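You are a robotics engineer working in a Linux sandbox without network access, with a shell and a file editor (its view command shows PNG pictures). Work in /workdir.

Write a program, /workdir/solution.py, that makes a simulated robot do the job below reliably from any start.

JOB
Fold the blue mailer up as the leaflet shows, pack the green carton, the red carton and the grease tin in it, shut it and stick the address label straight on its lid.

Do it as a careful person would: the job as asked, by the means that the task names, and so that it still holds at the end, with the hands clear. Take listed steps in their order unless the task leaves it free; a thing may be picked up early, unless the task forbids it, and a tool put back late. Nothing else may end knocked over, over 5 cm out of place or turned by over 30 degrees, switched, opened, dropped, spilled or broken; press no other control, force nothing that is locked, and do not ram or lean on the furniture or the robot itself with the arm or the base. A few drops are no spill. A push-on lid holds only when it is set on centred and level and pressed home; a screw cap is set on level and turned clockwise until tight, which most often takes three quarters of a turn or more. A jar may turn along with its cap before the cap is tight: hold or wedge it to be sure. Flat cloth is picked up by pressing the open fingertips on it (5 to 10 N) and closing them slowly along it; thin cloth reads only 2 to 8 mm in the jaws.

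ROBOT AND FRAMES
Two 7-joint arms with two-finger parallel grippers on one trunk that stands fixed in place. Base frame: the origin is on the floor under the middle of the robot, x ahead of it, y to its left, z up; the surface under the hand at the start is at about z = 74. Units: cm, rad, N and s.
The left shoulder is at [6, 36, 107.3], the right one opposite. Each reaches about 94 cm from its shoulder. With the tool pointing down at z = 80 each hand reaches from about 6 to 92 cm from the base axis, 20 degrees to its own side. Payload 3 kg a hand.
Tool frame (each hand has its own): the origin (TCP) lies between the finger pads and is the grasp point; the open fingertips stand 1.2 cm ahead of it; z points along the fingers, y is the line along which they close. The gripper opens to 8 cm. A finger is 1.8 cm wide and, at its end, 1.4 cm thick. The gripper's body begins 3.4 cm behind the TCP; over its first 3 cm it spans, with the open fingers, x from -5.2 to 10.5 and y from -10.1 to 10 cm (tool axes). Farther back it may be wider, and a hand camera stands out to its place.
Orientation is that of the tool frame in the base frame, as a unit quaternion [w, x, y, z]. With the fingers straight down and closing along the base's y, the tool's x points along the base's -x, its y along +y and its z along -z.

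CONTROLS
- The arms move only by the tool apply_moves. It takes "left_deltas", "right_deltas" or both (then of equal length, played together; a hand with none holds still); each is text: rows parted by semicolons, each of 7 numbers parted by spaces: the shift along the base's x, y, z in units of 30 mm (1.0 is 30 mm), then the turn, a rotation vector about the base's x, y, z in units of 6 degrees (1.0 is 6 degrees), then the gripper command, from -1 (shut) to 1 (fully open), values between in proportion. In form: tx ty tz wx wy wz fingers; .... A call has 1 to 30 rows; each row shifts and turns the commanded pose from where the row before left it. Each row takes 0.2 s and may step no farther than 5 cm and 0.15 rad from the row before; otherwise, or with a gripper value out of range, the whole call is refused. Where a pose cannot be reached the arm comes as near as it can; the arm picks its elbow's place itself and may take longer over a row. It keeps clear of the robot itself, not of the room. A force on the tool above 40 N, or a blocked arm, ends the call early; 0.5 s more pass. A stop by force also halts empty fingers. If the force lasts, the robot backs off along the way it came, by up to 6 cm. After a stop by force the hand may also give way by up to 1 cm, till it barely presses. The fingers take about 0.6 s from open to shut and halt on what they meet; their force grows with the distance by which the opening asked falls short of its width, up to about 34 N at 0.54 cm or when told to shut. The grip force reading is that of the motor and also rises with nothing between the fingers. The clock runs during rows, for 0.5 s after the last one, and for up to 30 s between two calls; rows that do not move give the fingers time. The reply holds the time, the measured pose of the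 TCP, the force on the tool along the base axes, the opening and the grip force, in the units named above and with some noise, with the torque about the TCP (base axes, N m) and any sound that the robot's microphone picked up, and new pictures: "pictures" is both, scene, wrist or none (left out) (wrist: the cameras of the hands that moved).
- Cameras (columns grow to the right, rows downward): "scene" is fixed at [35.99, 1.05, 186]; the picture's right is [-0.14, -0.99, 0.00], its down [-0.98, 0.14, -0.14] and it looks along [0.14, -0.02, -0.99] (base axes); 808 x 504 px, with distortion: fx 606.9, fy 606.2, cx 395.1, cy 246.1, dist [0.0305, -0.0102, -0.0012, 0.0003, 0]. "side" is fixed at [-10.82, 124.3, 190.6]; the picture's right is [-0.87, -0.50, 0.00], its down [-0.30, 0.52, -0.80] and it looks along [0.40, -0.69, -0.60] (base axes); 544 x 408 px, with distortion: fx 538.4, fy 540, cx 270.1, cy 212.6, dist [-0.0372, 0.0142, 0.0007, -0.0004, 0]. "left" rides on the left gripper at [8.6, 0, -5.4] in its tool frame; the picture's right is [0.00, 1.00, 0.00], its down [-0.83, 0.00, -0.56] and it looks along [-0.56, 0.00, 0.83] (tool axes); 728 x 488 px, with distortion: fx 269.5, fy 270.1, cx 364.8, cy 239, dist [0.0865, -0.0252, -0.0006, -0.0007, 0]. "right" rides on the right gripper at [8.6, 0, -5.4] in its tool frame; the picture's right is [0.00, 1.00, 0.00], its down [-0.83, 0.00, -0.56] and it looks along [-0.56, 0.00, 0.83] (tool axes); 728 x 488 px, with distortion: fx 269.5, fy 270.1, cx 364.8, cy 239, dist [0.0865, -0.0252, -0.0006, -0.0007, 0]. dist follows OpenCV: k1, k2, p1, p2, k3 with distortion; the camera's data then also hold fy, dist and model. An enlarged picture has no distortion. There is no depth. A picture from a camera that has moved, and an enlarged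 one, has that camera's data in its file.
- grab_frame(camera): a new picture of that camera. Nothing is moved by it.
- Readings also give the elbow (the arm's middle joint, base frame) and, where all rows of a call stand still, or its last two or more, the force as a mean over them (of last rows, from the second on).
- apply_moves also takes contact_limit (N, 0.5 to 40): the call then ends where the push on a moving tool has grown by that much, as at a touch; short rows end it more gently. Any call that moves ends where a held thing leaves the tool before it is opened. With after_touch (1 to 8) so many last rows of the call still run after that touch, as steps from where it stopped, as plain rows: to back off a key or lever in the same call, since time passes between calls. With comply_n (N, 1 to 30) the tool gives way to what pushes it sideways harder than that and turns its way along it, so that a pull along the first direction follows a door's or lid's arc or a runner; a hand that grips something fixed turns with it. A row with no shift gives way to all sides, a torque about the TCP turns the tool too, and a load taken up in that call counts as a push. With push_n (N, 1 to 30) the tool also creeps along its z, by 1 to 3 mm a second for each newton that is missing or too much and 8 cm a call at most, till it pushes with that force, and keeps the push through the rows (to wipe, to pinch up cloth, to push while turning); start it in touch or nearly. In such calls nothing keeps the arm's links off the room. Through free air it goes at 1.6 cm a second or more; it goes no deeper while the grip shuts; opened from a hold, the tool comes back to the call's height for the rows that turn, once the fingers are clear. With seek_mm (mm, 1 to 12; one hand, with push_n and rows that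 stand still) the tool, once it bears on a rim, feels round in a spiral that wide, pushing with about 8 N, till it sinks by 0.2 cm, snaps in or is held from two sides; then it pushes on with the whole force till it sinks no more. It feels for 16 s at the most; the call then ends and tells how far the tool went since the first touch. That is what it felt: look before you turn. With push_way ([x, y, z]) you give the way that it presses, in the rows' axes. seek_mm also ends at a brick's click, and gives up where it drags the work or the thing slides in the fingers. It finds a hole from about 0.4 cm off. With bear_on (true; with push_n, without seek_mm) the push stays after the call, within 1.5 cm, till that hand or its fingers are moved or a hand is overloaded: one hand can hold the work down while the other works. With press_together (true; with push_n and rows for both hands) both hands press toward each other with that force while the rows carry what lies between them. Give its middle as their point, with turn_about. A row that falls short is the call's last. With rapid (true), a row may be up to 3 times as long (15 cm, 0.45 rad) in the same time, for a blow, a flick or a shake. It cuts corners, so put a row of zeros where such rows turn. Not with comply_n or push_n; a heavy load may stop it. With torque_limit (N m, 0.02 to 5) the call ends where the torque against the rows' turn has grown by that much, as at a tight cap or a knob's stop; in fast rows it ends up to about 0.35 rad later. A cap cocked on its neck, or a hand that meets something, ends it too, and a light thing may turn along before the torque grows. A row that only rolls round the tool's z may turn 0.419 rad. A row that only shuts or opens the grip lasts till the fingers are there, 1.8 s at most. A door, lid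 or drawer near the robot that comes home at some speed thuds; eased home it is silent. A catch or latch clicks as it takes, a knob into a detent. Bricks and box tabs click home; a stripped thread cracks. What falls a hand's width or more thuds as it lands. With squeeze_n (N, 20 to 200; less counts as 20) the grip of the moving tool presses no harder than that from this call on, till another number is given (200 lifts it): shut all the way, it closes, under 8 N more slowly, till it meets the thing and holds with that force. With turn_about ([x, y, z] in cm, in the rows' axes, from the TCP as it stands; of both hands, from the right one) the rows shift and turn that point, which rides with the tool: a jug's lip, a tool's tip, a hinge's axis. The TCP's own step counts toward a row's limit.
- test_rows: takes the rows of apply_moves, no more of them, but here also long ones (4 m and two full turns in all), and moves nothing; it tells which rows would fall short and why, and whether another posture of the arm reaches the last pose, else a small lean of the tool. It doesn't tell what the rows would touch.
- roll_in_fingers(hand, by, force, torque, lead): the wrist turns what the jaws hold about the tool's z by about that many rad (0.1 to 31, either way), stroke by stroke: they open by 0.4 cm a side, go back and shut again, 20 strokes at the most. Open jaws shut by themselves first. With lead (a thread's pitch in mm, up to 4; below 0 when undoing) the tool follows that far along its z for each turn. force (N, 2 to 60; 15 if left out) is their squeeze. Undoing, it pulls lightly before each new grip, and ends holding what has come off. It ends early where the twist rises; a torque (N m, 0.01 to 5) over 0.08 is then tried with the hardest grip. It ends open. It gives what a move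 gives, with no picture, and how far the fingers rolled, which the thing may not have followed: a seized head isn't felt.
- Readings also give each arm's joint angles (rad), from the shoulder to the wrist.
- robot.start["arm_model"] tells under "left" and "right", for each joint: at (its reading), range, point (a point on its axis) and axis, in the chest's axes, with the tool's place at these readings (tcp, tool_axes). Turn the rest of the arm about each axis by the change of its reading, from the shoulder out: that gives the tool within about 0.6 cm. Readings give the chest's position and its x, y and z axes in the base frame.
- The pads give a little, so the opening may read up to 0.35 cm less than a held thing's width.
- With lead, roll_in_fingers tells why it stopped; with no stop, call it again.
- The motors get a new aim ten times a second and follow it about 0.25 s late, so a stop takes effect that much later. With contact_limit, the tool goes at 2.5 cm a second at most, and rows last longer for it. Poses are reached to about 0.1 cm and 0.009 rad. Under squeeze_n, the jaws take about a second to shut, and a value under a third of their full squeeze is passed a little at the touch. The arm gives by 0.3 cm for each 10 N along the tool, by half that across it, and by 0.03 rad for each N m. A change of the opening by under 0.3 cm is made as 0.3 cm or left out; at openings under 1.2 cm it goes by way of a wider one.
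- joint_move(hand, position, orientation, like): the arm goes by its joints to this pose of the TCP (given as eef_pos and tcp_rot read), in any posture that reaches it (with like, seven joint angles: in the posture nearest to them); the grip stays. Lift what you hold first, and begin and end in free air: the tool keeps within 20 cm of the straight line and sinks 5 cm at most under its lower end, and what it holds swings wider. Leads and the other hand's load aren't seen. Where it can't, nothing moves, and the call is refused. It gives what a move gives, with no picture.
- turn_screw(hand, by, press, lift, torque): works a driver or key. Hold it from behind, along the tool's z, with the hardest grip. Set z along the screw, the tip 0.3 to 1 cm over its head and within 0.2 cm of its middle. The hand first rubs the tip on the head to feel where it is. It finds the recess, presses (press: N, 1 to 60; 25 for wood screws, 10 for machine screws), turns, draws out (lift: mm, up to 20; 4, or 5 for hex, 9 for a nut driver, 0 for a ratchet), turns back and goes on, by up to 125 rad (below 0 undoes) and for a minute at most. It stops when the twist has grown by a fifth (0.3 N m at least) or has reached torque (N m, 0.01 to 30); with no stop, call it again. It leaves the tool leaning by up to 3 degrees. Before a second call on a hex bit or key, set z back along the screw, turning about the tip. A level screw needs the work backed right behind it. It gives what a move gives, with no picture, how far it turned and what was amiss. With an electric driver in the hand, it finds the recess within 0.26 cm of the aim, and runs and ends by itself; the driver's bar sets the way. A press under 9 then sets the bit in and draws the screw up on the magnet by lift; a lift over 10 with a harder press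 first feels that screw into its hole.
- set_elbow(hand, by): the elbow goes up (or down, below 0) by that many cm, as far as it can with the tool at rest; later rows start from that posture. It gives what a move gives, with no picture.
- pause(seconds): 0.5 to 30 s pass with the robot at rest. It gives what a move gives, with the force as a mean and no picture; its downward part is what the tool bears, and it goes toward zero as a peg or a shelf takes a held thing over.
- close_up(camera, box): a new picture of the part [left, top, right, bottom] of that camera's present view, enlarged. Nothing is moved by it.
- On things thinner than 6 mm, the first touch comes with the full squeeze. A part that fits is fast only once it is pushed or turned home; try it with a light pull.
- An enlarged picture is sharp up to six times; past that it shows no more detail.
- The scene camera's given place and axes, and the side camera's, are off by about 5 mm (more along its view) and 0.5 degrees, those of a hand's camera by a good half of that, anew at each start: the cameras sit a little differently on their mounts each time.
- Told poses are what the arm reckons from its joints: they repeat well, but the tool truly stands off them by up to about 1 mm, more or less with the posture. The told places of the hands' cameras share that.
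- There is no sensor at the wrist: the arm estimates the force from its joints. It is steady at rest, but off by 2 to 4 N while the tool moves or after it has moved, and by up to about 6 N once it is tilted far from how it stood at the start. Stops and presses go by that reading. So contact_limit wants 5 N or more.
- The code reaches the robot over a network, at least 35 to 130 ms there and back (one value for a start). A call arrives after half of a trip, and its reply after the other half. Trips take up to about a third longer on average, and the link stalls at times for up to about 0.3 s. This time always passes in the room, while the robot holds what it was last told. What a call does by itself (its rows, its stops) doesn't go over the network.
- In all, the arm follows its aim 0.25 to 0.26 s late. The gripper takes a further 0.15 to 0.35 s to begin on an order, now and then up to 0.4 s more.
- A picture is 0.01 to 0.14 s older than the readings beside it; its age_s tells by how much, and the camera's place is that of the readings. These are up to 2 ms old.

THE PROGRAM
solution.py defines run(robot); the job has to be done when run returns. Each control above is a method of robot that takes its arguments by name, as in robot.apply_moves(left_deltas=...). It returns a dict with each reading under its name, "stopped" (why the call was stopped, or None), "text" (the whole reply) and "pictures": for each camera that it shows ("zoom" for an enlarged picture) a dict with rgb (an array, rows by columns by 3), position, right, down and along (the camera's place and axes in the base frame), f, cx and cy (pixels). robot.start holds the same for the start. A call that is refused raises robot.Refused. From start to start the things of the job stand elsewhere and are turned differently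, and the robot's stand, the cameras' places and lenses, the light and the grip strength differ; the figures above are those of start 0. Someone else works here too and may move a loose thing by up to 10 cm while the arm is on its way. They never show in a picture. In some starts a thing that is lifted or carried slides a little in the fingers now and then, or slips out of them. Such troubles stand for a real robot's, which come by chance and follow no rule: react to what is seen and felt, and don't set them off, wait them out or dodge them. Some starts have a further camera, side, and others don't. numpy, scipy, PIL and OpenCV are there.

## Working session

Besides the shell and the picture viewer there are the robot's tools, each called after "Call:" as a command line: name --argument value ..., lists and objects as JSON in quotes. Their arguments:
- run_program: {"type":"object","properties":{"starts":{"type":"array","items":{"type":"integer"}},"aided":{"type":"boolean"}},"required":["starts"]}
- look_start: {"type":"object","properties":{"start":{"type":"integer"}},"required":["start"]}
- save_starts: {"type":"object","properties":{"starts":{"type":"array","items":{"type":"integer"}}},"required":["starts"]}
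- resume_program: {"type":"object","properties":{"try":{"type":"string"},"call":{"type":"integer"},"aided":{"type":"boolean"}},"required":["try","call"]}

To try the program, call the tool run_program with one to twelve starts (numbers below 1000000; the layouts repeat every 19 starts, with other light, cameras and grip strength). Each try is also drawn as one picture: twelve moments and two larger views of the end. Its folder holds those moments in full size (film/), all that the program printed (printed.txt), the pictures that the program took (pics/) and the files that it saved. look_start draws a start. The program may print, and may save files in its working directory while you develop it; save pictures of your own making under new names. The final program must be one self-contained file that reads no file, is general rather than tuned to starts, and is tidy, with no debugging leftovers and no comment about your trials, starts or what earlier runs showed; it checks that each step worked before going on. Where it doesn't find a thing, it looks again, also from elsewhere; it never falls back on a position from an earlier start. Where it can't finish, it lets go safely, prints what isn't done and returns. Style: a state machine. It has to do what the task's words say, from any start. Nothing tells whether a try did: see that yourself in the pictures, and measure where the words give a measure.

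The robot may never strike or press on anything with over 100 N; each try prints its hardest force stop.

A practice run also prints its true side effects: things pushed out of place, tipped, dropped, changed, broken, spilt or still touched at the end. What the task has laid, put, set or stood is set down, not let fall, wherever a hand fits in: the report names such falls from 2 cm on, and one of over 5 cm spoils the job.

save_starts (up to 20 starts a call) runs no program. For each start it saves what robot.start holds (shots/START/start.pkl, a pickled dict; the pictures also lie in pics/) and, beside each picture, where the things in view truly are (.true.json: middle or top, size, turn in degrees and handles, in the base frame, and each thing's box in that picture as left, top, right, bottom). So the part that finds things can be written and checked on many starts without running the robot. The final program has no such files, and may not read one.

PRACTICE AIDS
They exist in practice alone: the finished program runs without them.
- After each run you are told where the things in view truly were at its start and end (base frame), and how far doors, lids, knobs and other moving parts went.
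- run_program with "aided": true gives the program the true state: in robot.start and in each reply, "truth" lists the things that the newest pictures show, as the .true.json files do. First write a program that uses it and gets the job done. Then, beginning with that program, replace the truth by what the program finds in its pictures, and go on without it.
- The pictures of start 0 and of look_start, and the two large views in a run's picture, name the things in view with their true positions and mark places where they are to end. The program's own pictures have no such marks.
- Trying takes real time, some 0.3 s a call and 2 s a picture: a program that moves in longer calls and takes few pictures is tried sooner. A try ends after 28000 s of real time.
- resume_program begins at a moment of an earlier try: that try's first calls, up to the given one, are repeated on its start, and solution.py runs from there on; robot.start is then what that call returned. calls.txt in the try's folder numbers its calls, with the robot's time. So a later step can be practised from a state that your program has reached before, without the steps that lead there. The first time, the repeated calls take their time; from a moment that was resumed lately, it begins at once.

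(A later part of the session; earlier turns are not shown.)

```bash
cd /workdir; cat dev/f/60_job.py
```

```text
# ---------------------------------------------------------------- the job

SWING = (((7, 118, 4), (12, 118, 9), (18, 118, 15), (26, 118, 23)),      # lid, tuck flap, the hand's tilt
         ((35, 117, 28), (43, 116, 24), (50, 115, 19), (58, 114, 14)),
         ((63, 113, 10), (68, 111, 6), (72, 109, 3)))
SHUT = {'lid': 91.0, 'tuck': 88.5}
RESUME = {'back_wall': 'square_up'}            # where a state that was cut short is taken up again
PATIENCE = 15           # how often a state may be entered with no part of the job getting done

# For each of the goods: its place on the floor, how far off its middle and how deep it is gripped.
Slot = namedtuple('Slot', 'u v off_centre depth')
SLOTS = {'green carton': Slot(2.9, 0.65, 0.95, 0.85),
         'red carton': Slot(-2.9, 0.65, 0.95, 0.85),
         'grease tin': Slot(0.0, -0.3, 0.0, 1.2)}


Stuck = namedtuple('Stuck', 'x y z turn')


def locked(end):
    """The folds of a finished end of the mailer."""
    return {end + ' outer': 89.6, end + ' top': 92.5, end + ' inner': 87.0,
            end + ' front ear': 89.5, end + ' back ear': 89.5, 'front': 89.5, 'back': 89.5}


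class Job:
    """The state machine. A state checks whether its step is done, does it if not, and names the next state."""

    def __init__(self, robot):
        self.arms = Arms(robot)
        self.eyes = Eyes(self.arms)
        self.mailer = self.bench = self.interrupted = None
        self.folds, self.hoped = dict(FLAT), {}
        self.places = {}                # where each of the goods was last seen or laid
        self.side = -1                  # the end whose wall is next
        self.squeezes = 0               # how often that wall has been pressed home
        self.lean = 0.0                 # of the hand that holds one of the goods or the label
        self.visits = Counter()
        self.to_do = ['fold the mailer', *(f'pack the {name}' for name in SLOTS), 'shut the lid', 'stick the label']

    def run(self):
        state = 'survey'
        while state != 'done' and self.visits[state] < PATIENCE:
            self.visits[state] += 1
            try:
                state = getattr(self, state)()
            except Trouble as trouble:
                print(f'{state}: {trouble}')
                self.visits[state] += 2 * isinstance(trouble, Blocked)
                if state != 'recover':
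                    self.interrupted = RESUME.get(state, state)
                state = 'recover'

    # -------- moving and looking

    def go(self, frame, work=None, aid=None, **options):
        paths = {}
        for hand, path in ((frame.work, work), (frame.aid, aid)):
            if path is not None:
                paths[hand] = [frame.place(pose) for pose in ([path] if isinstance(path, Pose) else path)]
        self.arms.move(paths, **options)

    def expect(self, *loose, **hoped):
        """Notes which folds the step may change, and the angles that it works toward."""
        self.hoped = dict(hoped, **{name: self.folds[name] for name in loose})

    def look(self, *free):
        """Measures the mailer's place and the named folds anew, with the hands where they are."""
        self.mailer, self.folds = self.eyes.find_mailer(self.mailer, [self.folds], free, parked=False)

    def stand_back(self, in_doubt=False):
        """Parks the hands and sees what the step has done."""
        self.arms.park()
        guesses = [dict(self.folds, **self.hoped)] + [self.folds] * in_doubt
        self.mailer, self.folds = self.eyes.find_mailer(self.mailer, guesses, tuple(self.hoped), parked=True)
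        self.folds['floor'] *= self.folds['floor'] > 6

    def approach(self, side, work=None, aid=None):
        """Brings the hands to their hovers, makes sure that the mailer is still there, and gives its frame."""
        before = self.mailer
        self.go(before.facing(side), work, aid, **FAST)
        self.look()
        if self.mailer.offset_from(before) > 1.0:
            raise Trouble('the mailer has been moved')
        return self.mailer.facing(side)

    def is_at_mailer(self, point):
        return (np.abs(self.mailer.from_base(point)[:2]) < (9, HALF_DEPTH)).all()

    def tick_off(self, part):
        if part in self.to_do:
            self.to_do.remove(part)
            self.visits.clear()

    # -------- holding the mailer by its front wall

    def hold_card(self, hand, name='mailer'):
        self.arms.confirm_hold(hand, name, 0.12, 0.8)

    def take_front_wall(self, side, u, lean):
        grip, floor = wall_grip(self.folds['front'], u, lean), self.folds['floor']
        frame = self.approach(side, aid=self.round_the_lid(grip) + [tipped(grip.shifted(0, -1, 9, jaws=4), floor)])
        self.go(frame, aid=[tipped(pose, floor) for pose in (
            grip.shifted(0, -0.4, 3, jaws=4), grip.shifted(0, -0.4, jaws=4, rows=3), grip.using(4), grip.using(0, 5))])
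        self.hold_card(frame.aid)
        return frame, grip

    def leave_front_wall(self, frame, grip):
        self.go(frame, aid=grip.using(3.5))
        clear = grip.shifted(*(-3 * grip.R[:, 2]), jaws=3.5, rows=3)
        self.go(frame, aid=[clear.shifted(0, -0.5), grip.shifted(-2, -2, 9, jaws=3.5)] + self.round_the_lid(grip))

    def round_the_lid(self, grip):
        return [grip.shifted(-10, -5, 15, jaws=4)] if self.folds['back'] > 60 else []

    def anchor(self, side):
        """Takes the front wall of the finished box, coming in front of the wings; also gives the way back."""
        grip = wall_grip(89.5, -5, 0, 4.8)
        way = [grip.shifted(*shift, jaws=3.4) for shift in ((-12, -7, 15), (0, -5, 7), (0, -0.5, 4.4))]
        frame = self.approach(side, aid=way[:2])
        self.go(frame, aid=[way[2], grip.shifted(dv=-0.5, jaws=3.4, rows=4), grip.using(3.4, 2), grip.using(0, 5)])
        self.hold_card(frame.aid)
        return frame, grip, [grip.using(3.4, 4)] + [grip.shifted(*shift, jaws=3.4) for shift in (
            (0, -0.8, 0), (0, -0.8, 4.4), (0, -7, 6), (-12, -7, 15))]

    def carry(self, frame, grip, goal, lift):
        """Takes the mailer by its front wall to the goal, its back edge trailing on the table."""
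        self.go(frame, aid=grip.shifted(dz=lift, rows=4))
        self.folds['floor'] = 0.0
        try:
            self.go(goal, aid=grip.shifted(dz=lift), step=2, turn=3.4)
        finally:
            self.mailer = frame_held(self.arms.pose(frame.aid), frame.place(grip), frame)
        if self.arms.touch_down(goal.aid, goal.place(grip)) > 0.15:          # the wall has slid in the jaws
            loose = goal.take(self.arms.aim[goal.aid]).using(1.6, 4)
            self.go(goal, aid=[loose, grip.using(1.6, 3), grip.using(0, 5)])
            self.hold_card(goal.aid)
        else:
            self.go(goal, aid=grip)

    # -------- states: the front and back walls

    def survey(self):
        self.mailer, self.bench = self.eyes.survey()
        self.places = dict.fromkeys(SLOTS, self.bench.board.frame.to_base(rise(BOARD_TOP + GOOD_HEIGHT)))
        return 'front_wall'

    def near_side(self):
        return 1 if self.mailer.yaw < -90 else -1

    def overhang_lacking(self):
        corner = self.mailer.facing(self.near_side()).to_base((6.5, -HALF_DEPTH - WALL, 0))
        return corner[0] - self.bench.edge + 3.2

    def overhang(self):
        """Pushes the blank by its side flaps till the front wall stands out over the table's edge."""
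        need = self.overhang_lacking()
        if need < 0.8:
            return 'front_wall'
        self.expect()
        touches = [tips_at((16.6, 7.95, 0.17), tool(0, -18), 0), tips_at((-16.6, 7.95, 0), tool(180), 0)]
        frame = self.approach(1, *[touch.shifted(dz=10) for touch in touches])
        du, dv = self.bench.push_for(frame, need)
        self.go(frame, *[ease_down(touch, 0.15) for touch in touches])
        ways = []
        for hand, touch in zip((frame.work, frame.aid), touches):
            level = frame.from_base(self.arms.pose(hand).p)[2] + 0.07
            start = touch.shifted(0, 0, level - touch.p[2], rows=2)
            end = start.shifted(du, dv - 0.7)
            ways.append([start, start.shifted(dv=-0.7), end.using(0, int(need / 0.35) + 3),
                         end.shifted(0, 0.6, 0.3), end.shifted(0, 0.6, 10)])
        self.go(frame, *ways)
        self.mailer = Frame(*frame.to_base((du, dv, 0))[:2], frame.yaw)
        self.stand_back()
        return 'overhang'

    def front_wall(self):
        """One hand pins the floor while the other gets under the front wall and folds it over."""
        if self.folds['front'] > 78:
            return 'square_up'
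        if self.folds['front'] < 25 and self.overhang_lacking() >= 0.8:
            return 'overhang'
        self.expect(front=87.0, **{end + ' front ear': -12.0 for end in END.values()})
        hover, down, up = hold_down(-2.5, 1.9, 90, 22)
        fold, back = front_wall_path(self.folds['front'])
        frame = self.approach(self.near_side(), tips_at((6.5, -15.5, 9), tool(-90, 12), 0), hover)
        self.go(frame, aid=down)
        self.go(frame, fold)
        self.arms.wait(15)
        self.go(frame, back)
        self.go(frame, [tips_at((15, -3.5, 10), tool(-80), 0), tips_at((21, 1, 17), tool(-45), 0)], up)
        self.stand_back()
        return 'front_wall'

    def square_up(self):
        """Sets the blank square, where the back wall can be worked on."""
        if self.folds['back'] > 62 and not self.folds['floor']:
            return 'side_wall'
        goal = self.bench.place_for('back wall', self.near_side())
        if self.mailer.offset_from(goal) < 2.0 + self.folds['floor'] / 10:
            return 'back_wall'
        self.expect('floor', 'back', 'front')
        frame, grip = self.take_front_wall(goal.side, -3, 0)
        self.carry(frame, grip, goal, 3.5)
        self.leave_front_wall(goal, grip)
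        self.stand_back()
        return 'square_up'

    def back_wall(self):
        """Starts the back crease by swinging the floor up, then folds the wall over by the lid."""
        self.expect('lid', 'front', floor=0.0, back=78.0)
        frame, grip = self.take_front_wall(1, -6.5, 20)
        if self.folds['back'] < 38:
            self.start_back_crease(frame, grip)
        back = self.folds['back']
        self.go(frame, aid=floor_raised(grip, [angle for angle in (45, 35, 25, 15, 5) if angle < self.folds['floor']]
                                        + [0]))
        self.folds['floor'] = 0.0
        self.go(frame, [tips_at((9, 26, 24), tool(0, 18), 0), behind_tuck(back - 9, 5, gap=1),
                        behind_tuck(back - 3, 5, 3)])
        self.leave_front_wall(frame, grip)
        hover, down, up = hold_down(-20.5, 0, 180, 10, depth=0.6)
        self.go(frame, aid=[hover] + down)
        self.go(frame, [behind_tuck(angle, np.interp(angle, (42, 90), (5, 3.6)))
                        for angle in (50, 60, 70, 85, 95, 105, 115, 125, 132, 137) if angle > back])
        self.arms.wait(15)
        self.go(frame, [behind_tuck(angle) for angle in (125, 110, 95, 80, 70, 62)]
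                + [tips_at((7, 17, 28), tool(0, 18), 0)])
        self.go(frame, tips_at((24, 10, 28), tool(0), 0), up)
        self.stand_back()
        return 'square_up'

    def start_back_crease(self, frame, grip):
        other = frame.facing(-1)
        hover, down, up = hold_down(-7.5, 9.3, 90, 22, 8, jaws=0)
        self.go(other, aid=hover, **FAST)
        self.go(other, aid=down)
        self.go(frame, aid=floor_raised(grip, [angle for angle in (5, 12, 20, 30, 40, 50, 60, 70, 77, 83)
                                               if angle > self.folds['floor']]))
        self.folds.update(floor=44.0, back=45.0)
        self.arms.wait(10)
        self.go(frame, aid=floor_raised(grip, (72, 60, 50, 44)))
        self.go(other, aid=up + [tips_at((-20, 18, 25), tool(180), 0)])

    # -------- states: the side walls

    def side_wall(self):
        """Folds the ears of one end in, and rolls its side wall over them till the tabs click home."""
        end, first = END[self.side], self.side < 0
        outer, roll_in = self.folds[end + ' outer'], self.folds[end + ' top'] + self.folds[end + ' inner']
        if outer > 76 and (self.arms.clicks >= 2 or self.squeezes >= 2 and roll_in > 150):
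            self.folds.update(locked(end))
            self.side, self.squeezes, self.arms.clicks = -self.side, 0, 0
            return 'side_wall' if first else 'centre'
        self.expect('lid', **locked(end))
        goal = self.bench.place_for(end + ' wall', self.side)
        frame, grip = self.take_front_wall(self.side, -5.5, 15 if first else 21)
        self.carry(frame, grip, goal, 1.5)
        self.look(*['back'] * first)
        frame = self.mailer.facing(self.side)
        grip = frame.take(goal.place(grip))
        onward = [on_inner_wall(90, angle, 15, 4.7, 7) for angle in (69, 80)] + [astride_side(11.6, 5.6, 15, 7)]
        if outer < 30:
            self.fold_ears(frame)
            self.get_under_side(frame, grip)
            self.go(frame, side_rolled(32, 14))
        elif roll_in < 80 and outer < 76:                       # it has sprung back half way
            start = on_inner_wall(outer - 25, roll_in, 25, 4.8)
            self.go(frame, [start.shifted(2, 0, 10), start] + side_rolled(outer - 10, roll_in))
        else:
            onward = side_embraced(outer)
        if first:
            self.leave_front_wall(frame, grip)
            self.prop_back_wall(frame)
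        self.go(frame, onward)
        self.lock_side(frame)
        if first:
            self.go(frame, aid=tips_at((-20, 8, 21), tool(180), 0))
        else:
            self.leave_front_wall(frame, grip)
        self.stand_back()
        return 'side_wall'

    def fold_ears(self, frame):
        back_ear, front_ear = (f'{END[frame.side]} {name}' for name in ('back ear', 'front ear'))
        back = self.folds['back']
        if self.folds[back_ear] < 68:
            start, last = on_back_ear(0, back, 3, gap=1.2), on_back_ear(72, back)
            self.go(frame, [start.shifted(7, 0, 12, rows=1), start.shifted(4, 0, 2, rows=1), start])
            self.go(frame, [on_back_ear(ear, back) for ear in (0, 20, 35, 50, 65, 90, 110, 125, 140, 146)])
            self.folds[back_ear] = 81.0
            self.arms.wait(5)
            self.go(frame, [on_back_ear(110, back), on_back_ear(90, back), last, last.shifted(1, -4, 8, R=tool(-90))])
        if self.folds[front_ear] < 65:
            start, last = on_front_ear(-12, 3, gap=0.8), on_front_ear(65)
            self.go(frame, [start.shifted(dz=7, rows=1), start]
                    + [on_front_ear(ear) for ear in (-12, 0, 20, 40, 60, 80, 100, 120, 140)])
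            self.folds[front_ear] = 78.0
            self.arms.wait(5)
            self.go(frame, [on_front_ear(110), on_front_ear(85), last, last.shifted(1, 0, 12)])
        self.look(*['back'] * (frame.side < 0), back_ear, front_ear)
        if min(self.folds[back_ear], self.folds[front_ear]) < 55:
            raise Trouble('an ear is not folded in')
< truncated lines 304-381 >
...de:
            self.tick_off(f'pack the {name}')
            return 'pick'
        if not good:
            raise Trouble(f'the {name} is not seen')
        pose = self.hover_over(name, good)
        self.arms.move({'left': [pose.shifted(dz=6), pose.shifted(dz=2.5)]})
        if self.arms.touch_down('left', pose, 0.4, 10) > 0.5:
            raise Trouble(f'the fingers do not get down beside the {name}')
        self.arms.move({'left': [pose, pose.using(4.3, 5)]})
        self.arms.confirm_hold('left', name, 4.55, 5.3)
        self.arms.move({'left': [pose.shifted(dz=2, jaws=4.3, rows=3), pose.shifted(dz=9, jaws=4.3)]})
        return 'place'

    def topple(self, name, good, inside):
        """Lays down a carton that has fallen on its edge, by a fingertip on its top; tells if it did stand."""
        def on_top(thing):
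            return tips_at((*thing.top[:2], TABLE + thing.height - 0.3), tool(180, 15 * inside), 0)

        self.arms.move({'left': [on_top(good).shifted(-4, 0, 14)]}, **FAST)
        good = self.eyes.find(GOODS[name], good.spot(), ['left'])
        stood = bool(good and good.stands())
        if stood:
            way = rot_z(good.yaw)[:, 1]
            way *= np.sign(way @ (self.mailer.origin - good.top)) * (1 if inside else -1)
            self.arms.move({'left': [on_top(good).shifted(dz=7), on_top(good).shifted(dz=2.2)]})
            stood = self.arms.touch_down('left', on_top(good), 0.1, 5) > 0.01
            end = self.arms.aim['left'].shifted(*(0.55 * good.height * way), rows=10)
            self.arms.move({'left': [end, end.shifted(dz=3), end.shifted(-4, 0, 14)]})
        self.stand_back()
        return stood

    def hover_over(self, name, good):
        """Comes down over the thing till it is twice seen in the same place, and gives the pose to grip it in."""
        slot, yaw = SLOTS[name], -20.0
        for height in (14, 6, 6, 6, 6, None):
            top = vec(*good.top[:2], self.bench.height_at(good.top) + GOOD_HEIGHT)
            if name == 'grease tin':                            # leaning away, the hand reaches nearer
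                self.lean = np.interp(top[0], (27, 42), (18, 0))
                R = tool(0, self.lean)
            else:
                self.lean, yaw = 0.0, wrap(good.yaw, np.clip(yaw - 90, -130, -95), 180)
                R = rot_z(yaw) @ DOWN
            pose = tips_at(top - rise(slot.depth) + R[:, 0] * slot.off_centre, R, 6.2)
            if height is None:
                break
            if height == 6 and np.linalg.norm((pose.shifted(dz=6).p - self.arms.aim['left'].p)) < 0.6:
                return pose
            self.arms.move({'left': [pose.shifted(dz=height)]}, **FAST)
            good = self.eyes.find(GOODS[name], top, ['left'])
            if not good or good.stands() or self.is_at_mailer(good.top):
                break
            self.places[name] = good.top
        raise Trouble(f'the {name} does not stay in sight and in place')

    def place(self):
        """Lays the cartons side by side on the floor, and the tin on them."""
        if 'left' not in self.arms.held:
            return 'pick'
        name = self.arms.held['left'].name
        slot = SLOTS[name]
        low = tips_at((-slot.u, slot.v - slot.off_centre, 2.6 + 2.5 * sin(self.lean)), tool(-90, self.lean), 4.3)
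        try:
            frame = self.approach(-1, [low.shifted(22 + slot.u, -7, 7.4), low.shifted(16 + slot.u, -1.5, 7.4),
                                       low.shifted(dz=7.4)])
            self.go(frame, [low.shifted(dz=7.4), low.shifted(dz=4.5)])
        finally:                                                # from here on it is sought under the hand
            self.places[name] = vec(*self.arms.tips('left')[:2], TABLE + 2.2)
        self.arms.touch_down('left', frame.place(low), 0.3, 10)
        self.go(frame, frame.take(self.arms.aim['left']).using(5.6, 4))
        self.go(frame, [low.shifted(dz=4.5, jaws=5.6, rows=4), low.shifted(dz=6.4, jaws=5.6),
                        low.shifted(0, -6, 11, jaws=5.6), low.shifted(20 + slot.u, -9, 14, jaws=5.6)])
        self.stand_back()
        return 'pick'

    # -------- states: the lid

    def wing(self):
        """Folds a wing of the lid so far that it springs back to just inside the side wall."""
        side = next((side for side in (1, -1) if self.folds[END[side] + ' wing'] < 86), None)
        if not side:
            return 'crease_tuck'
        if self.move_box(self.bench.place_for('packing', 1), 6):
            return 'wing'
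        name = END[side] + ' wing'
        self.expect('lid', **{name: 93.0})
        frame, _, leave = self.anchor(side)
        now = self.folds[name] - 8 * (self.folds[name] > 20)
        start, last = on_wing(now, 3, gap=1), on_wing(80)
        self.go(frame, [start.shifted(7, 0, 8, rows=1), start.shifted(4, 0, 2, rows=1), start], step=4)
        self.go(frame, [on_wing(angle) for angle in (0, 10, 20, 30, 45, 60, 75, 90, 105, 120, 140, 150, 160)
                        if angle >= now - 5])
        self.arms.wait(8)
        self.go(frame, [on_wing(135), on_wing(110), last, last.shifted(4, -2, 8, R=tool(-90))])
        self.go(frame, aid=leave)
        self.stand_back()
        return 'wing'

    def crease_tuck(self):
        """Starts the tuck flap's crease in the jaws, so that the flap leans forward."""
        self.expect('lid', 'tuck')
        frame, _, leave = self.anchor(-1)
        now = self.folds['tuck'] * (self.folds['tuck'] > 10)
        self.go(frame, [tips_at((16, 3, 29), tool(-30), 4), tuck_pinch(now, 4, 1, off=5), tuck_pinch(now, 4, 3),
                        tuck_pinch(now, 0, 5)])
        self.hold_card(frame.work, 'tuck flap')
        self.go(frame, [tuck_pinch(angle) for angle in (8, 16, 24, 32, 40, 50) if angle > min(now, 45)])
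        self.expect('lid', tuck=25.0)
        self.arms.wait(3)
        self.go(frame, [tuck_pinch(40), tuck_pinch(28), tuck_pinch(25, 4, 4), tuck_pinch(25, 4, 2, off=4)])
        self.go(frame, aid=leave)
        self.stand_back()
        return 'shut'

    def shut(self):
        """Folds the tuck flap down against the lid and, holding both so, swings the lid shut."""
        lid, tuck = self.folds['lid'], self.folds['tuck']
        if lid > 82:
            self.folds.update(SHUT)
            self.tick_off('shut the lid')
            return 'take_label'
        self.expect(**SHUT)
        astride = lid < 62
        if lid < 18:
            self.fold_tuck()
        elif astride:
            self.take_ridge(lid, tuck)
        else:
            self.approach(-1, on_lid(lid, 6.5).shifted(dz=6))
        for legs in SWING:
            legs = [leg for leg in legs if leg[0] > self.folds['lid'] + 2]
            if legs and astride:
                self.look()
                self.go(self.mailer.facing(-1), [astride_ridge(*leg) for leg in legs])
                self.folds.update(lid=legs[-1][0] - 6.0, tuck=legs[-1][1] + 4.0)
        self.look()
        frame, start = self.mailer.facing(-1), self.folds['lid'] + 7
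        self.go(frame, [on_lid(start, 5.5), on_lid(start + 1, 6.5)])
        self.folds.update(lid=start - 6, tuck=178 - start)
        self.look()
        frame = self.mailer.facing(-1)
        self.go(frame, [on_lid(lid, 6.5) for lid in (80, 85, 91, 97) if lid > start])
        self.arms.wait(12)
        self.go(frame, [on_lid(91, 6.5), on_lid(84, 6.5), on_lid(84, 6.5).shifted(dz=8)])
        self.stand_back()
        return 'shut'

    def fold_tuck(self):
        """One finger bears the tuck flap down while the other backs the upright lid."""
        frame = self.approach(-1, [on_tuck_edge(25, 1, above=9).shifted(du=10), on_tuck_edge(25, 1, above=5)])
        self.go(frame, [on_tuck_edge(25, 2, above=1), on_tuck_edge(25, 3, above=0.2)]
                + [on_tuck_edge(tuck) for tuck in (30, 38, 46, 58, 70, 82)])
        self.go(frame, [astride_ridge(4, tuck, 0, slack) for tuck, slack in ((100, 0.8), (110, 0.5), (118, 0.1))])
        self.folds.update(lid=3.0, tuck=118.0)

    def take_ridge(self, lid, tuck):
        """Gets astride the tuck crease of a lid that has sprung half open."""
        tilt = 10.0
        first = astride_ridge(lid, tuck, tilt, 0.4, 0.7)
        frame = self.approach(-1, first.shifted(dz=7, jaws=8))
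        self.go(frame, [first.shifted(dz=2, jaws=8), first]
                + [astride_ridge(lid + 3, tuck + (116 - tuck) * share, tilt, 0, 0.7 + 0.3 * share)
                   for share in (0.2, 0.4, 0.6, 0.8, 1)])
        self.folds['tuck'] = 116.0

    # -------- states: the label

    def take_label(self):
        """Bends up the end of the label that stands out from its feeder, pinches it and peels the label off."""
        def pinch(v, z, jaws, rows):
            return label_pinch(0, v, z, 58, self.lean, jaws, rows)

        self.expect()
        label = self.eyes.seek(LABEL, self.bench.label.top)
        if label and self.is_at_mailer(label.top):
            return 'smooth_label'
        if not label or abs(label.top[2] - TABLE - FEEDER_TOP) > 1:
            raise Trouble('the label is not seen on its feeder')
        # Close to the shoulder the hand has to come in from the side; after a failure it takes the other way.
        self.lean = 35.0 * ((label.top[0] < 43.5) == self.visits['take_label'] % 2)
        self.go(label_frame(label), tips_at((0, 4, 17), tool(0, -35), 3), **FAST)
        feeder = self.follow_label(label)
        self.go(feeder, [label_pinch(0, 1, 16, 58, self.lean or -35, 3, 1), pinch(-4.6, 11, 4.5, 1)], **FAST)
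        self.follow_label(label)
        under = [pinch(-4.8, 8, 5.2, 2), pinch(-4.5, 5.3, 5.2, 2), pinch(-2.55, 5.3, 5.2, 4), pinch(-2.55, 6.5, 5.2, 4)]
        lift = [pinch(-2.55 + 0.4 * t ** 2, 6.5 + 1.6 * t, 5.2 - 3.7 * t, 2) for t in np.arange(1, 7) / 6]
        self.go(feeder, under + lift + [pinch(-2.15, 8.1, 0, 5)])
        self.arms.confirm_hold('right', 'label', 0.012, 0.3)
        self.go(feeder, [pinch(-1.4, 11, 0, 6), pinch(2, 16, 0, 8)])
        return 'stick_label'

    def follow_label(self, before):
        """The label's frame, if it is still where it was."""
        label = self.eyes.find(LABEL, before.top, ['right'])
        if not label or label_frame(label).offset_from(label_frame(before), 4) > 1.2:
            raise Trouble('the label is not where it was')
        return label_frame(label)

    def stick_label(self):
        """Lays the label's free end on the lid, pins it there and lets go of the other end."""
        if 'right' not in self.arms.held:
            return 'take_label'
        held, pitch = Pinched(self.lean, 0.0, 0.0, 5.0), 35 + 0.43 * self.lean
        shown = label_pinch(LABEL_U, -4, 13.5, pitch, held.lean, 0)
        watch = tips_at((LABEL_U, 5, 14), tool(105, 27), 2.4)
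        pin = tips_at((LABEL_U, 3, RIM), tool(105, 25 + 0.29 * held.lean), 2.4, corner=(0.85, 0, TIP))
        frame = self.approach(1, [label_pinch(LABEL_U, -4, 18, 58, held.lean, 0, 1), shown])
        self.go(frame, aid=[tips_at((-12, 8, 22), tool(135), 2.4), watch])
        held = self.eyes.find_held_label('right', 'left', held)
        lay, leave = label_laid(held, pitch)
        self.go(frame, aid=pin.shifted(0, 2, 3))
        frame = self.approach(1, lay[0].shifted(dz=1.3))
        self.go(frame, lay[:2])
        del self.arms.held['right']                             # from here on the glue holds it
        self.go(frame, lay[2:])
        self.go(frame, aid=[pin.shifted(dz=1, rows=3), pin.shifted(dz=0.2, rows=3), pin.shifted(dz=-0.35, rows=6)])
        self.go(frame, leave)
        self.go(frame, [leave[-1].shifted(0, -3, 5), tips_at((16, -6, 22), tool(0), 1.5)],
                [pin.shifted(dz=1, rows=3), pin.shifted(dz=7)])
        self.stand_back()
        return 'smooth_label'

    def smooth_label(self):
        """Dabs the label down along its length, and presses the lid home beside it."""
        label = self.label_on_lid()
        dabs = [tips_at((-label.x, label.y + v, RIM), tool(-90), 2.2) for v in (3, 0, -3)]
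        frame = self.approach(-1, dabs[0].shifted(dz=7))
        self.go(frame, [dab.shifted(dz=dz, rows=rows) for dab in dabs
                        for dz, rows in ((2, 2), (0.35, 3), (-0.25, 4), (0.35, 3), (2, 2))])
        touch = tips_at((-label.x, -4.1, RIM), tool(-90), 8)
        frame = self.approach(-1, touch.shifted(dz=9))
        self.go(frame, [touch.shifted(dz=4), touch.shifted(dz=0.4, rows=6), touch.shifted(dz=-1.0, rows=5)])
        self.arms.wait(5)
        self.go(frame, [touch.shifted(dz=0.4, rows=4), touch.shifted(dz=9)])
        self.stand_back()
        return 'inspect'

    def label_on_lid(self):
        """The label's place, turn and height in the mailer's frame."""
        label = self.eyes.seek(LABEL, self.mailer.to_base((LABEL_U, 0, RIM)))
        if not label or not self.is_at_mailer(label.top):
            raise Trouble('the label is not seen on the lid')
        return Stuck(*self.mailer.from_base(label.top), wrap(label.yaw - self.mailer.yaw, -90, 180))

    def inspect(self):
        label = self.label_on_lid()
        if label.z > RIM + 0.35:                                # the lid or the label still stands up
            return 'smooth_label'
        if abs(label.turn) < 6 and abs(label.x) < 5.8 and abs(label.y) < 1.6:
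            self.tick_off('stick the label')
        return 'done'

    # -------- states: when something goes wrong

    def recover(self):
        """Takes the hands away, sees how things stand, and goes back to the step."""
        self.withdraw(keep=(*SLOTS, 'label'))
        if self.mailer:
            self.stand_back(in_doubt=True)
        return self.interrupted

    def withdraw(self, keep=()):
        """Sets down and lets go of all but the things to keep, and backs the hands out to their parks."""
        arms = self.arms
        arms.settle(HANDS)
        for hand, hold in list(arms.held.items()):
            if hold.name not in (*keep, 'tuck flap'):
                with suppress(Trouble):
                    depth = arms.tips(hand)[2] - TABLE - 0.5
                    arms.touch_down(hand, arms.aim[hand].shifted(dz=-depth), max(depth / 30, 0.2))
        ways = {}
        for hand in HANDS:
            here = arms.aim[hand]
            if hand not in arms.held or arms.held[hand].name not in keep:
                here = here.using(min(arms.opening(hand) + 2, 8), 4)
            if self.mailer and arms.tips(hand)[2] < TABLE + 30:
                ways[hand] = way_out(here, self.mailer.facing(1 if hand == 'right' else -1))
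        for leg in range(3):
            try:
                arms.move({hand: [way[leg]] for hand, way in ways.items()}, step=2)
            except Trouble:
                arms.settle(HANDS)
        arms.park()
        arms.settle(HANDS)


def run(robot):
    job = Job(robot)
    try:
        job.run()
    finally:
        if job.to_do:
            with suppress(Trouble):
                job.withdraw()
            print('Not done:', ', '.join(job.to_do))
```

```bash
cd /workdir; sed -n 300,385p dev/f/60_job.py; cat dev/f/93_drop.py; cat dev/mk.sh
```

```text
            self.go(frame, [on_front_ear(110), on_front_ear(85), last, last.shifted(1, 0, 12)])
        self.look(*['back'] * (frame.side < 0), back_ear, front_ear)
        if min(self.folds[back_ear], self.folds[front_ear]) < 55:
            raise Trouble('an ear is not folded in')

    def get_under_side(self, frame, grip):
        """Lifts the mailer till a finger gets under the side flap, and sets it down again."""
        def lifted(share, rows=2):
            up = max(share, 0)
            tilt = rot_x(12 * up * first) @ rot_y(-4 * up)
            return grip.turned(tilt, grip.p).shifted(dz=(7 if first else 4.6) * share, rows=rows)

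        first = frame.side < 0
        self.go(frame, under_side(28).shifted(dz=12), [lifted(0.3, 3), lifted(1, 5)])
        self.go(frame, [under_side(26), under_side(23.5, 5)])
        self.go(frame, [under_side(u, 3) for u in (23.3, 22.9, 22.4, 22.0)],
                [lifted(share) for share in (0.6, 0.3, 0.1, -0.02)])

    def prop_back_wall(self, frame):
        start = behind_far_wing(self.folds['back'] - 8, 2, gap=2)
        self.go(frame, aid=[start.shifted(-7, -12, 6), start.shifted(-7, 0, 2), start]
                + [behind_far_wing(back) for back in (70, 80, 88, 90)])

    def lock_side(self, frame):
        """Sinks the jaws astride the wall, shuts them on it and rocks them till both tabs are home."""
        self.go(frame, [astride_side(11, 5.5, 15, 6.2), astride_side(10.5, 5.4, 15, 5.4),
                        astride_side(10.4, 4.5, 12, 5.4), astride_side(10.3, 3.1, 0, 5.4, rows=4)])
        self.go(frame, [astride_side(10.1, 3.2, 0, jaws) for jaws in (4.6, 3.8, 3.0, 2.2)])
        self.go(frame, astride_side(10, 3.2, 0, 0, 1.6))
        for roll in (3, 5, 7, 9):
            self.go(frame, astride_side(10, 3.2, roll, 0, 1.0))
            if self.arms.opening(frame.work) < 1.0:
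                break
        self.go(frame, [astride_side(10, 3.2, -roll, 0, (0.92 + 2.2 * sin(roll)) / cos(roll))
                        for roll in (0, 5, 10, 15)])
        self.squeezes += 1
        self.go(frame, astride_side(10, 3.2, -15, 3.2, 1.5))
        self.go(frame, [tips_at((9.5, 0, 4.5), tool(-90), 4.5, 3), tips_at((10, -1, 9.3), tool(-90), 4.5),
                        tips_at((17, -3, 11), tool(-90), 4.5), tips_at((23, -6, 20), tool(-70), 4.5)])

    # -------- states: packing

    def centre(self):
        self.tick_off('fold the mailer')
        return 'centre' if self.move_box(self.bench.place_for('packing', 1), 2.5) else 'pick'

    def move_box(self, goal, tolerance):
        """Carries the open box to the goal, if it is farther from it than that."""
        if self.mailer.offset_from(goal) < tolerance:
            return False
        self.expect('lid')
        frame, grip, leave = self.anchor(goal.side)
        self.carry(frame, grip, goal, 1.5)
        self.go(goal, aid=leave)
        self.stand_back()
        return True

    def make_room(self, point):
        """Carries the box away from a point that is so close that a hand could not get down there."""
        u, v, _ = self.mailer.from_base(point)
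        if not squeeze(np.zeros((1, 3)), 0, OPEN_BOX, Block(Frame(u, v, 0), 0, 0), HAND_ROOM):
            return False
        return self.move_box(self.bench.room_for(self.mailer, point), 2.5)

    def next_good(self):
        return next((name for name in SLOTS if f'pack the {name}' in self.to_do), None)

    def pick(self):
        """Takes up the next of the goods, unless it lies in the mailer."""
        name = self.next_good()
        if not name:
            return 'wing'
        self.expect('lid')
        good = self.eyes.seek(GOODS[name], self.places[name])
        if good:
            self.places[name] = good.spot()
        inside = self.is_at_mailer(self.places[name])
        if not inside and self.make_room(self.places[name]):
            return 'pick'
        if good and good.stands() and self.topple(name, good, inside):
            return 'pick'
        if inside:
            self.tick_off(f'pack the {name}')
            return 'pick'
        if not good:
            raise Trouble(f'the {name} is not seen')
import random
DROPS = Counter(); RNG = [None]
_approach = Job.approach
def approach(self, side, work=None, aid=None):
    hold = self.arms.held.get('left')
    if hold and hold.name in SLOTS and DROPS[hold.name] < 1:
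        if not RNG[0]: RNG[0] = random.Random(int(self.arms.robot.start['right_eef_pos'][0] * 1000 + self.bench.edge * 77 + self.mailer.y * 1000))
        DROPS[hold.name] += 1; A = self.arms; F = self.mailer.facing(side)
        rows = A.interpolate({'left': [F.place(p) for p in work]}, 4.5, 8.0)['left']
        d = [np.abs(self.mailer.from_base(p.p)[0]) for p in rows]; u = RNG[0].uniform(4, 20)
        k = next(i for i, v in enumerate(d) if v < u or i == len(d) - 1)
        a = rows[k - 1]; b = rows[k]; t = np.clip((d[k - 1] - u) / max(d[k - 1] - d[k], .01), 0, 1); end = b._replace(p=a.p + (b.p - a.p) * t)
        tilt = RNG[0].choice([0, 0, 0, 70]) * (hold.name != 'grease tin')
        end = end._replace(R=rot_x(-tilt) @ end.R).shifted(dz=tilt / 12)
        A.move({'left': rows[:k] + [end]}, **FAST)
        A.move({'left': [end.shifted(0, -.5, 0, jaws=7, rows=4)]}); A.wait(.5)
        log('DROPPED', hold.name, 'u=%.1f tilt=%d' % (u, tilt))
        raise Trouble('the %s has slipped (dev)' % hold.name)
    return _approach(self, side, work, aid)
Job.approach = approach
STOP = 'crease_tuck'
#!/bin/bash
cd /workdir/dev/f; cat [0-6]*.py "$@" > /workdir/solution.py; python3 -m py_compile /workdir/solution.py
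```

```bash
cd /workdir; cat dev/f/00_head.py dev/f/10_arms.py dev/f/40_bench.py
```

```text
"""Folds a roll-end mailer, packs two cartons and a tin in it, shuts it and labels its lid.

Lengths are in cm and angles in degrees. The mailer's own frame has its origin on the table under
the middle of the floor panel, u along the floor's long side, v toward the lid and z up.
"""
import re
from collections import Counter, namedtuple
from contextlib import suppress
from functools import cached_property

import cv2
import numpy as np
from scipy.optimize import least_squares
from scipy.spatial.transform import Rotation

TABLE = 74.0
HANDS = ('left', 'right')


class Trouble(Exception):
    """A step did not go as planned."""


class Blocked(Trouble):
    """A hand has run into something."""


class OutOfReach(Trouble):
    """An arm cannot follow its path."""


# ---------------------------------------------------------------- geometry

def vec(*values):
    return np.array(values, float)


def sin(angle):
    return np.sin(np.radians(angle))


def cos(angle):
    return np.cos(np.radians(angle))


def wrap(angle, low=-180.0, span=360.0):
    return (angle - low) % span + low


def rot(vector):
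    """The rotation matrix of a rotation vector in degrees."""
    return cv2.Rodrigues(np.radians(vec(*vector)))[0]


def rotvec(R):
    return np.degrees(Rotation.from_matrix(R).as_rotvec())


def rot_x(angle):
    return rot((angle, 0, 0))


def rot_y(angle):
    return rot((0, angle, 0))


def rot_z(angle):
    return rot((0, 0, angle))


def rise(height):
    return vec(0, 0, height)


TIP = 1.28          # how far the fingertips stand ahead of the TCP
FINGER = 1.45       # a finger's thickness


class Pose(namedtuple('Pose', 'p R jaws rows', defaults=(1,))):
    """A waypoint: the TCP's place and axes, the opening, and the least number of rows to get there."""

    def shifted(self, du=0.0, dv=0.0, dz=0.0, **changes):
        return self._replace(p=self.p + vec(du, dv, dz), **changes)

    def turned(self, Q, about):
        return self._replace(p=vec(*about) + Q @ (self.p - about), R=Q @ self.R)

    def using(self, jaws, rows=1):
        return self._replace(jaws=jaws, rows=rows)


def tool(azimuth, lean=0.0, roll=0.0):
    """Fingers down, with the hand camera toward the azimuth (0 is +u, 90 is +v).

    The hand leans toward its camera by lean, and toward the azimuth plus 90 by roll.
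    """
    return rot_z(azimuth) @ rot_x(-roll) @ rot_y(lean) @ np.diag([1.0, -1.0, -1.0])


def leaning(azimuth, outward, forward):
    """Like tool, but leaning toward +u and toward -v."""
    return rot((forward, outward, 0)) @ tool(azimuth)


def tips_at(point, R, jaws, rows=1, corner=(0, 0, TIP)):
    """The pose that puts this corner of the fingers (tool axes) at the point."""
    return Pose(vec(*point) - R @ corner, R, jaws, rows)


class Frame:
    """The frame of a thing on the table.

    With side -1 it is mirrored in u and the hands swap parts, so one routine serves both ends of
    the mailer: the hand named work is on the side of +u, the hand named aid on the other.
    """

    def __init__(self, x, y, yaw, side=1):
        self.x, self.y, self.yaw, self.side = x, y, yaw, side
        self.origin = vec(x, y, TABLE)
        self.R = rot_z(yaw) @ np.diag([side, 1, 1])
        self.aid, self.work = HANDS[::side]

    def facing(self, side):
        return Frame(self.x, self.y, self.yaw, side)

    def to_base(self, points):
        return self.origin + np.asarray(points, float) @ self.R.T

    def from_base(self, points):
        return (np.asarray(points, float) - self.origin) @ self.R

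    def place(self, pose):
        return pose._replace(p=self.to_base(pose.p), R=self.R @ pose.R @ np.diag([1, self.side, 1]))

    def take(self, pose):
        """The reverse of place."""
        return pose._replace(p=self.from_base(pose.p), R=self.R.T @ pose.R @ np.diag([1, self.side, 1]))

    def offset_from(self, other, radius=10.0):
        """About how far a point at that radius has gone between the two frames."""
        turn = np.radians(abs(wrap(self.yaw - other.yaw)))
        return np.hypot(self.x - other.x, self.y - other.y) + radius * turn


# ---------------------------------------------------------------- the arms

DOWN = tool(180)
PARK = {'left': Pose(vec(58, 38, 108), tool(90, 22), None),
        'right': Pose(vec(58, -38, 108), tool(-90, 22), None)}
PARK_JOINTS = (-0.1, -0.05, -0.05, 2.12, 0.4, 1.17, -1.9)
MID_YAW = {'left': -75.0, 'right': 75.0}        # the middle of each wrist's range
FAST = dict(step=4.5, turn=8.0)


def split_turn(R, hand):
    """An orientation as a lean (two numbers) and a yaw inside the wrist's range."""
    axis = np.cross(rise(-1), R[:, 2])
    size = np.linalg.norm(axis)
    lean = axis / max(size, 1e-9) * np.degrees(np.arctan2(size, -R[2, 2]))
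    Q = rot(-lean) @ R @ DOWN.T
    return vec(lean[0], lean[1], wrap(np.degrees(np.arctan2(Q[1, 0], Q[0, 0])), MID_YAW[hand] - 180))


def join_turn(parts):
    return rot((parts[0], parts[1], 0)) @ rot_z(parts[2]) @ DOWN


Hold = namedtuple('Hold', 'name least')         # what a hand holds, and the opening below which it is gone


class Arms:
    """Plays paths of waypoints (base frame), keeps the newest readings and watches what the hands hold."""

    def __init__(self, robot):
        self.robot = robot
        self.now = dict(robot.start)
        self.aim = {hand: self.pose(hand) for hand in HANDS}
        self.held = {}
        self.clicks = 0

    def call(self, control, **args):
        try:
            reply = getattr(self.robot, control)(**args)
        except self.robot.Refused as refusal:
            raise Trouble(f'{control} was refused: {refusal}') from None
        self.now.update(reply)
        self.clicks += sum(line.count('click') for line in re.findall(r'heard:.*', reply['text']))
        for hand, hold in list(self.held.items()):
            if self.opening(hand) < hold.least:
                del self.held[hand]
                raise Trouble(f'the {hold.name} has slipped out of the {hand} hand')
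        return reply

    def confirm_hold(self, hand, name, least, most):
        """Checks by the opening that the jaws have shut on the thing; it is watched till they open."""
        if not least < self.opening(hand) < most:
            raise Trouble(f'the {name} is not in the {hand} hand')
        self.held[hand] = Hold(name, least)

    def pose(self, hand):
        w, x, y, z = self.now[hand + '_tcp_rot']
        return Pose(vec(*self.now[hand + '_eef_pos']), Rotation.from_quat([x, y, z, w]).as_matrix(),
                    self.opening(hand))

    def tips(self, hand):
        pose = self.pose(hand)
        return pose.p + pose.R[:, 2] * TIP

    def opening(self, hand):
        return self.now[hand + '_opening']

    def force(self, hand):
        return vec(*self.now[hand + '_force'])

    def wait(self, seconds):
        self.call('pause', seconds=seconds)

    def move(self, paths, step=3.0, turn=6.9):
        """Plays the hands' paths together, waypoint by waypoint; raises Trouble if they are held up."""
        hitches = 0
        while any(paths.values()):
            rows = self.interpolate(paths, step, turn)
            reply = self.play({hand: poses[:30] for hand, poses in rows.items()})
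            stop, done = reply['stopped'] or '', 30
            short = re.search(r'\(row (\d+): [^;]*; short by ([\d.]+) cm', reply['text'])
            slid = re.search(r'row (\d+).*left the tool', stop)
            if stop or short or not all(self.on_aim(hand) for hand in rows):
                hitches += 1
                self.settle(rows)
                if slid:                                        # only a flap slid off a finger
                    done = int(slid.group(1))
                elif short and not stop and float(short.group(2)) < 3:      # skirt what is out of reach
                    done = int(short.group(1))
                elif stop:
                    raise Blocked(stop)
                elif short:
                    raise OutOfReach('a hand cannot reach its aim')
                else:
                    done = min(30, max(map(len, rows.values())) - 1)
                if hitches > 8:
                    raise OutOfReach('a hand does not get to its aim')
            paths = {hand: poses[done:] for hand, poses in rows.items()}

    def touch_down(self, hand, pose, step=0.15, limit=7.0):
        """Goes straight toward the pose till the hand, or what it holds, bears on something; gives what is left."""
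        rows = self.interpolate({hand: [pose]}, step, 3.0)
        if self.play({hand: rows[hand][:30]}, contact_limit=limit)['stopped']:
            self.settle([hand])
        return np.linalg.norm(self.aim[hand].p - pose.p)

    def play(self, rows, **limits):
        return self.call('apply_moves', **limits, **{
            hand + '_deltas': ';'.join(self.row(hand, pose) for pose in poses) for hand, poses in rows.items()})

    def settle(self, hands):
        """After a stop the robot goes on from where the hands are."""
        for hand in hands:
            self.aim[hand] = self.pose(hand)._replace(jaws=self.aim[hand].jaws)

    def on_aim(self, hand):
        miss = np.linalg.norm(self.pose(hand).p - self.aim[hand].p)
        return miss < 0.45 + 0.035 * np.linalg.norm(self.force(hand))

    def interpolate(self, paths, step, turn):
        rows = {hand: [self.aim[hand]] for hand in paths}
        for index in range(max(map(len, paths.values()))):
            legs, count = {}, 1
            for hand, path in paths.items():
                start, goal = rows[hand][-1], path[min(index, len(path) - 1)]
                first = split_turn(start.R, hand)
                change = split_turn(goal.R, hand) - first
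                swing = 20 * max(np.linalg.norm(rotvec(join_turn(first + change * (t + 0.05))
                                                       @ join_turn(first + change * t).T))
                                 for t in (0, 0.5, 0.95))
                count = max(count, np.linalg.norm(goal.p - start.p) / step, swing / turn,
                            goal.rows if index < len(path) else 1)
                legs[hand] = start, goal, first, change
            count = int(np.ceil(count - 0.01))
            for hand, (start, goal, first, change) in legs.items():
                jaws = start.jaws if goal.jaws is None else goal.jaws
                rows[hand] += [Pose(start.p + (goal.p - start.p) * t, join_turn(first + change * t), jaws)
                               for t in np.arange(1, count + 1) / count]
        return {hand: poses[1:] for hand, poses in rows.items()}

    def row(self, hand, pose):
        last = self.aim[hand]
        if pose.jaws > last.jaws + 0.1:
            self.held.pop(hand, None)
        shift, turn = np.round(pose.p - last.p, 2), np.round(rotvec(pose.R @ last.R.T), 2)
        self.aim[hand] = Pose(last.p + shift, rot(turn) @ last.R, pose.jaws)
        fingers = np.clip(pose.jaws / 4 - 1, -1, 1)
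        return ' '.join(f'{number:.5f}' for number in (*shift / 3, *turn / 6, fingers))

    def park(self):
        """Takes the hands up beside the work, their cameras on it and their elbows high."""
        with suppress(OutOfReach):
            self.move({hand: [PARK[hand]] for hand in HANDS}, **FAST)
        for hand in HANDS:
            if np.abs(vec(*self.now[hand + '_joint angles']) - PARK_JOINTS)[[1, 3, 4, 6]].max() > 0.07:
                self.straighten(hand)

    def straighten(self, hand):
        x, y, z, w = Rotation.from_matrix(PARK[hand].R).as_quat()
        self.call('joint_move', hand=hand, position=PARK[hand].p.tolist(), orientation=[w, x, y, z],
                  like=list(PARK_JOINTS))
        self.settle([hand])


# ---------------------------------------------------------------- where to work


Block = namedtuple('Block', 'frame half_u half_v')          # something that stands on the table

# For each step: the room that it needs before and behind the mailer's middle, the most x that the
# arms are good for, the wanted y, and the boxes (u0, u1, v0, v1) that the mailer and the hands
# sweep at the height of the order board and at that of the label feeder.
Stage = namedtuple('Stage', 'before behind most y low high')
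FLAT_BLANK = [(-24.2, 24.2, -6, 6), (-15, 17, -6, 30)]
OPEN_BOX = [(-10, 10, -6, 6), (-14.7, 14.7, 5, 6)]
HAND_ROOM = 11.0
STAGES = {
    'back wall': Stage(5.5, 32, 50.5, 3, FLAT_BLANK, FLAT_BLANK),
    'left wall': Stage(12, 24, 60, 3, [(-26, 0, -6, 21), (-29, 0, -3, 1)], [(0, 24.2, -6, 6)]),
    'right wall': Stage(12, 22, 60, 10, [(-10, 0, -6, 6)], [(0, 34, -11, 17), (0, 25, 0, 24), (0, 40, -3, 2)]),
    'packing': Stage(12, 20, 57, 0, [(-20, 0, -6, 6)], [(0, 16, -20, 10)]),
}


def box_points(u0, u1, v0, v1):
    u, v = np.meshgrid(np.linspace(u0, u1, 16), np.linspace(v0, v1, 8))
    return np.stack([u.ravel(), v.ravel(), np.zeros(u.size)], -1)


def clearance(points, block):
    """How far the nearest of the points (last but one axis) keeps from the block; negative inside."""
    beyond = np.abs(block.frame.from_base(points)[..., :2]) - (block.half_u, block.half_v)
    return (np.linalg.norm(np.maximum(beyond, 0), axis=-1) + np.minimum(beyond.max(-1), 0)).min(-1)


def squeeze(places, yaw, boxes, block, room):
    """For each place of the mailer, a cost that grows as the boxes come nearer to the block than that room."""
    points = np.vstack([box_points(*box) for box in boxes]) @ rot_z(yaw).T
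    return np.maximum(room - clearance(places[:, None] + points, block), 0) ** 2


def label_frame(label):
    return Frame(*label.top[:2], wrap(label.yaw, -180, 180))


class Bench:
    """The free table: the x of its front edge and of the leaflet's foot, and what stands at its sides."""

    def __init__(self, edge, rear, board, label):
        self.edge, self.rear, self.label = edge, rear, label
        self.board = Block(board, 6, 12.5)
        self.feeder = Block(Frame(*label_frame(label).to_base((0, 4.3, 0))[:2], label.yaw), 6, 5.9)

    def height_at(self, point):
        return TABLE + BOARD_TOP * (clearance(point[None], self.board) < 0)

    def place_for(self, step, side):
        """The square place for that step that keeps best clear of the board and the feeder."""
        stage = STAGES[step]
        least = self.edge + stage.before
        most = max(min(self.rear - stage.behind, stage.most + 2), least)
        wanted = vec(min(most, stage.most), stage.y)
        places = grid(max(least, wanted[0] - 7), most + 0.1, -14, 26, 0, 0.5).reshape(-1, 3)
        stretch = np.maximum(places[:, 0] + 0.44 * (places[:, 1] - stage.y) - stage.most, 0)
        cost = (self.crowding(places, -90, stage.low, stage.high) + 0.2 * stretch ** 2
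                + 0.03 * (places[:, 0] - wanted[0]) ** 2 + 0.004 * (places[:, 1] - wanted[1]) ** 2)
        return Frame(*places[cost.argmin(), :2], -90, side)

    def room_for(self, frame, point):
        """The square place near that frame for the open box at which it leaves a hand room at the point.

        Its side is such that the hand farther from the point carries it.
        """
        places = grid(self.edge + 8, min(self.rear - 10, 63), -15, 20, 0, 0.5).reshape(-1, 3)
        cost = (self.crowding(places, -90, OPEN_BOX[:1], OPEN_BOX[:1])
                + 0.3 * squeeze(places, -90, OPEN_BOX, Block(Frame(*point[:2], 0), 0, 0), HAND_ROOM + 2)
                + 0.01 * ((places[:, :2] - (frame.x, frame.y)) ** 2).sum(1))
        return Frame(*places[cost.argmin(), :2], -90, -1 if point[1] > frame.y else 1)

    def push_for(self, frame, need):
        """The shift in u and v that brings the flat blank so much nearer to the edge, clear of the rest."""
        slants = np.linspace(-0.6, 0.6, 13)
        shifts = np.stack([slants, -np.ones(13), np.zeros(13)], -1)
        shifts *= need / -(shifts @ frame.R[0])[:, None]
        cost = self.crowding(frame.to_base(shifts), frame.yaw, FLAT_BLANK, FLAT_BLANK) + 2 * slants ** 2
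        return shifts[cost.argmin(), :2]

    def crowding(self, places, yaw, low, high):
        return squeeze(places, yaw, low, self.board, 2.5) + squeeze(places, yaw, high, self.feeder, 2.5)
```

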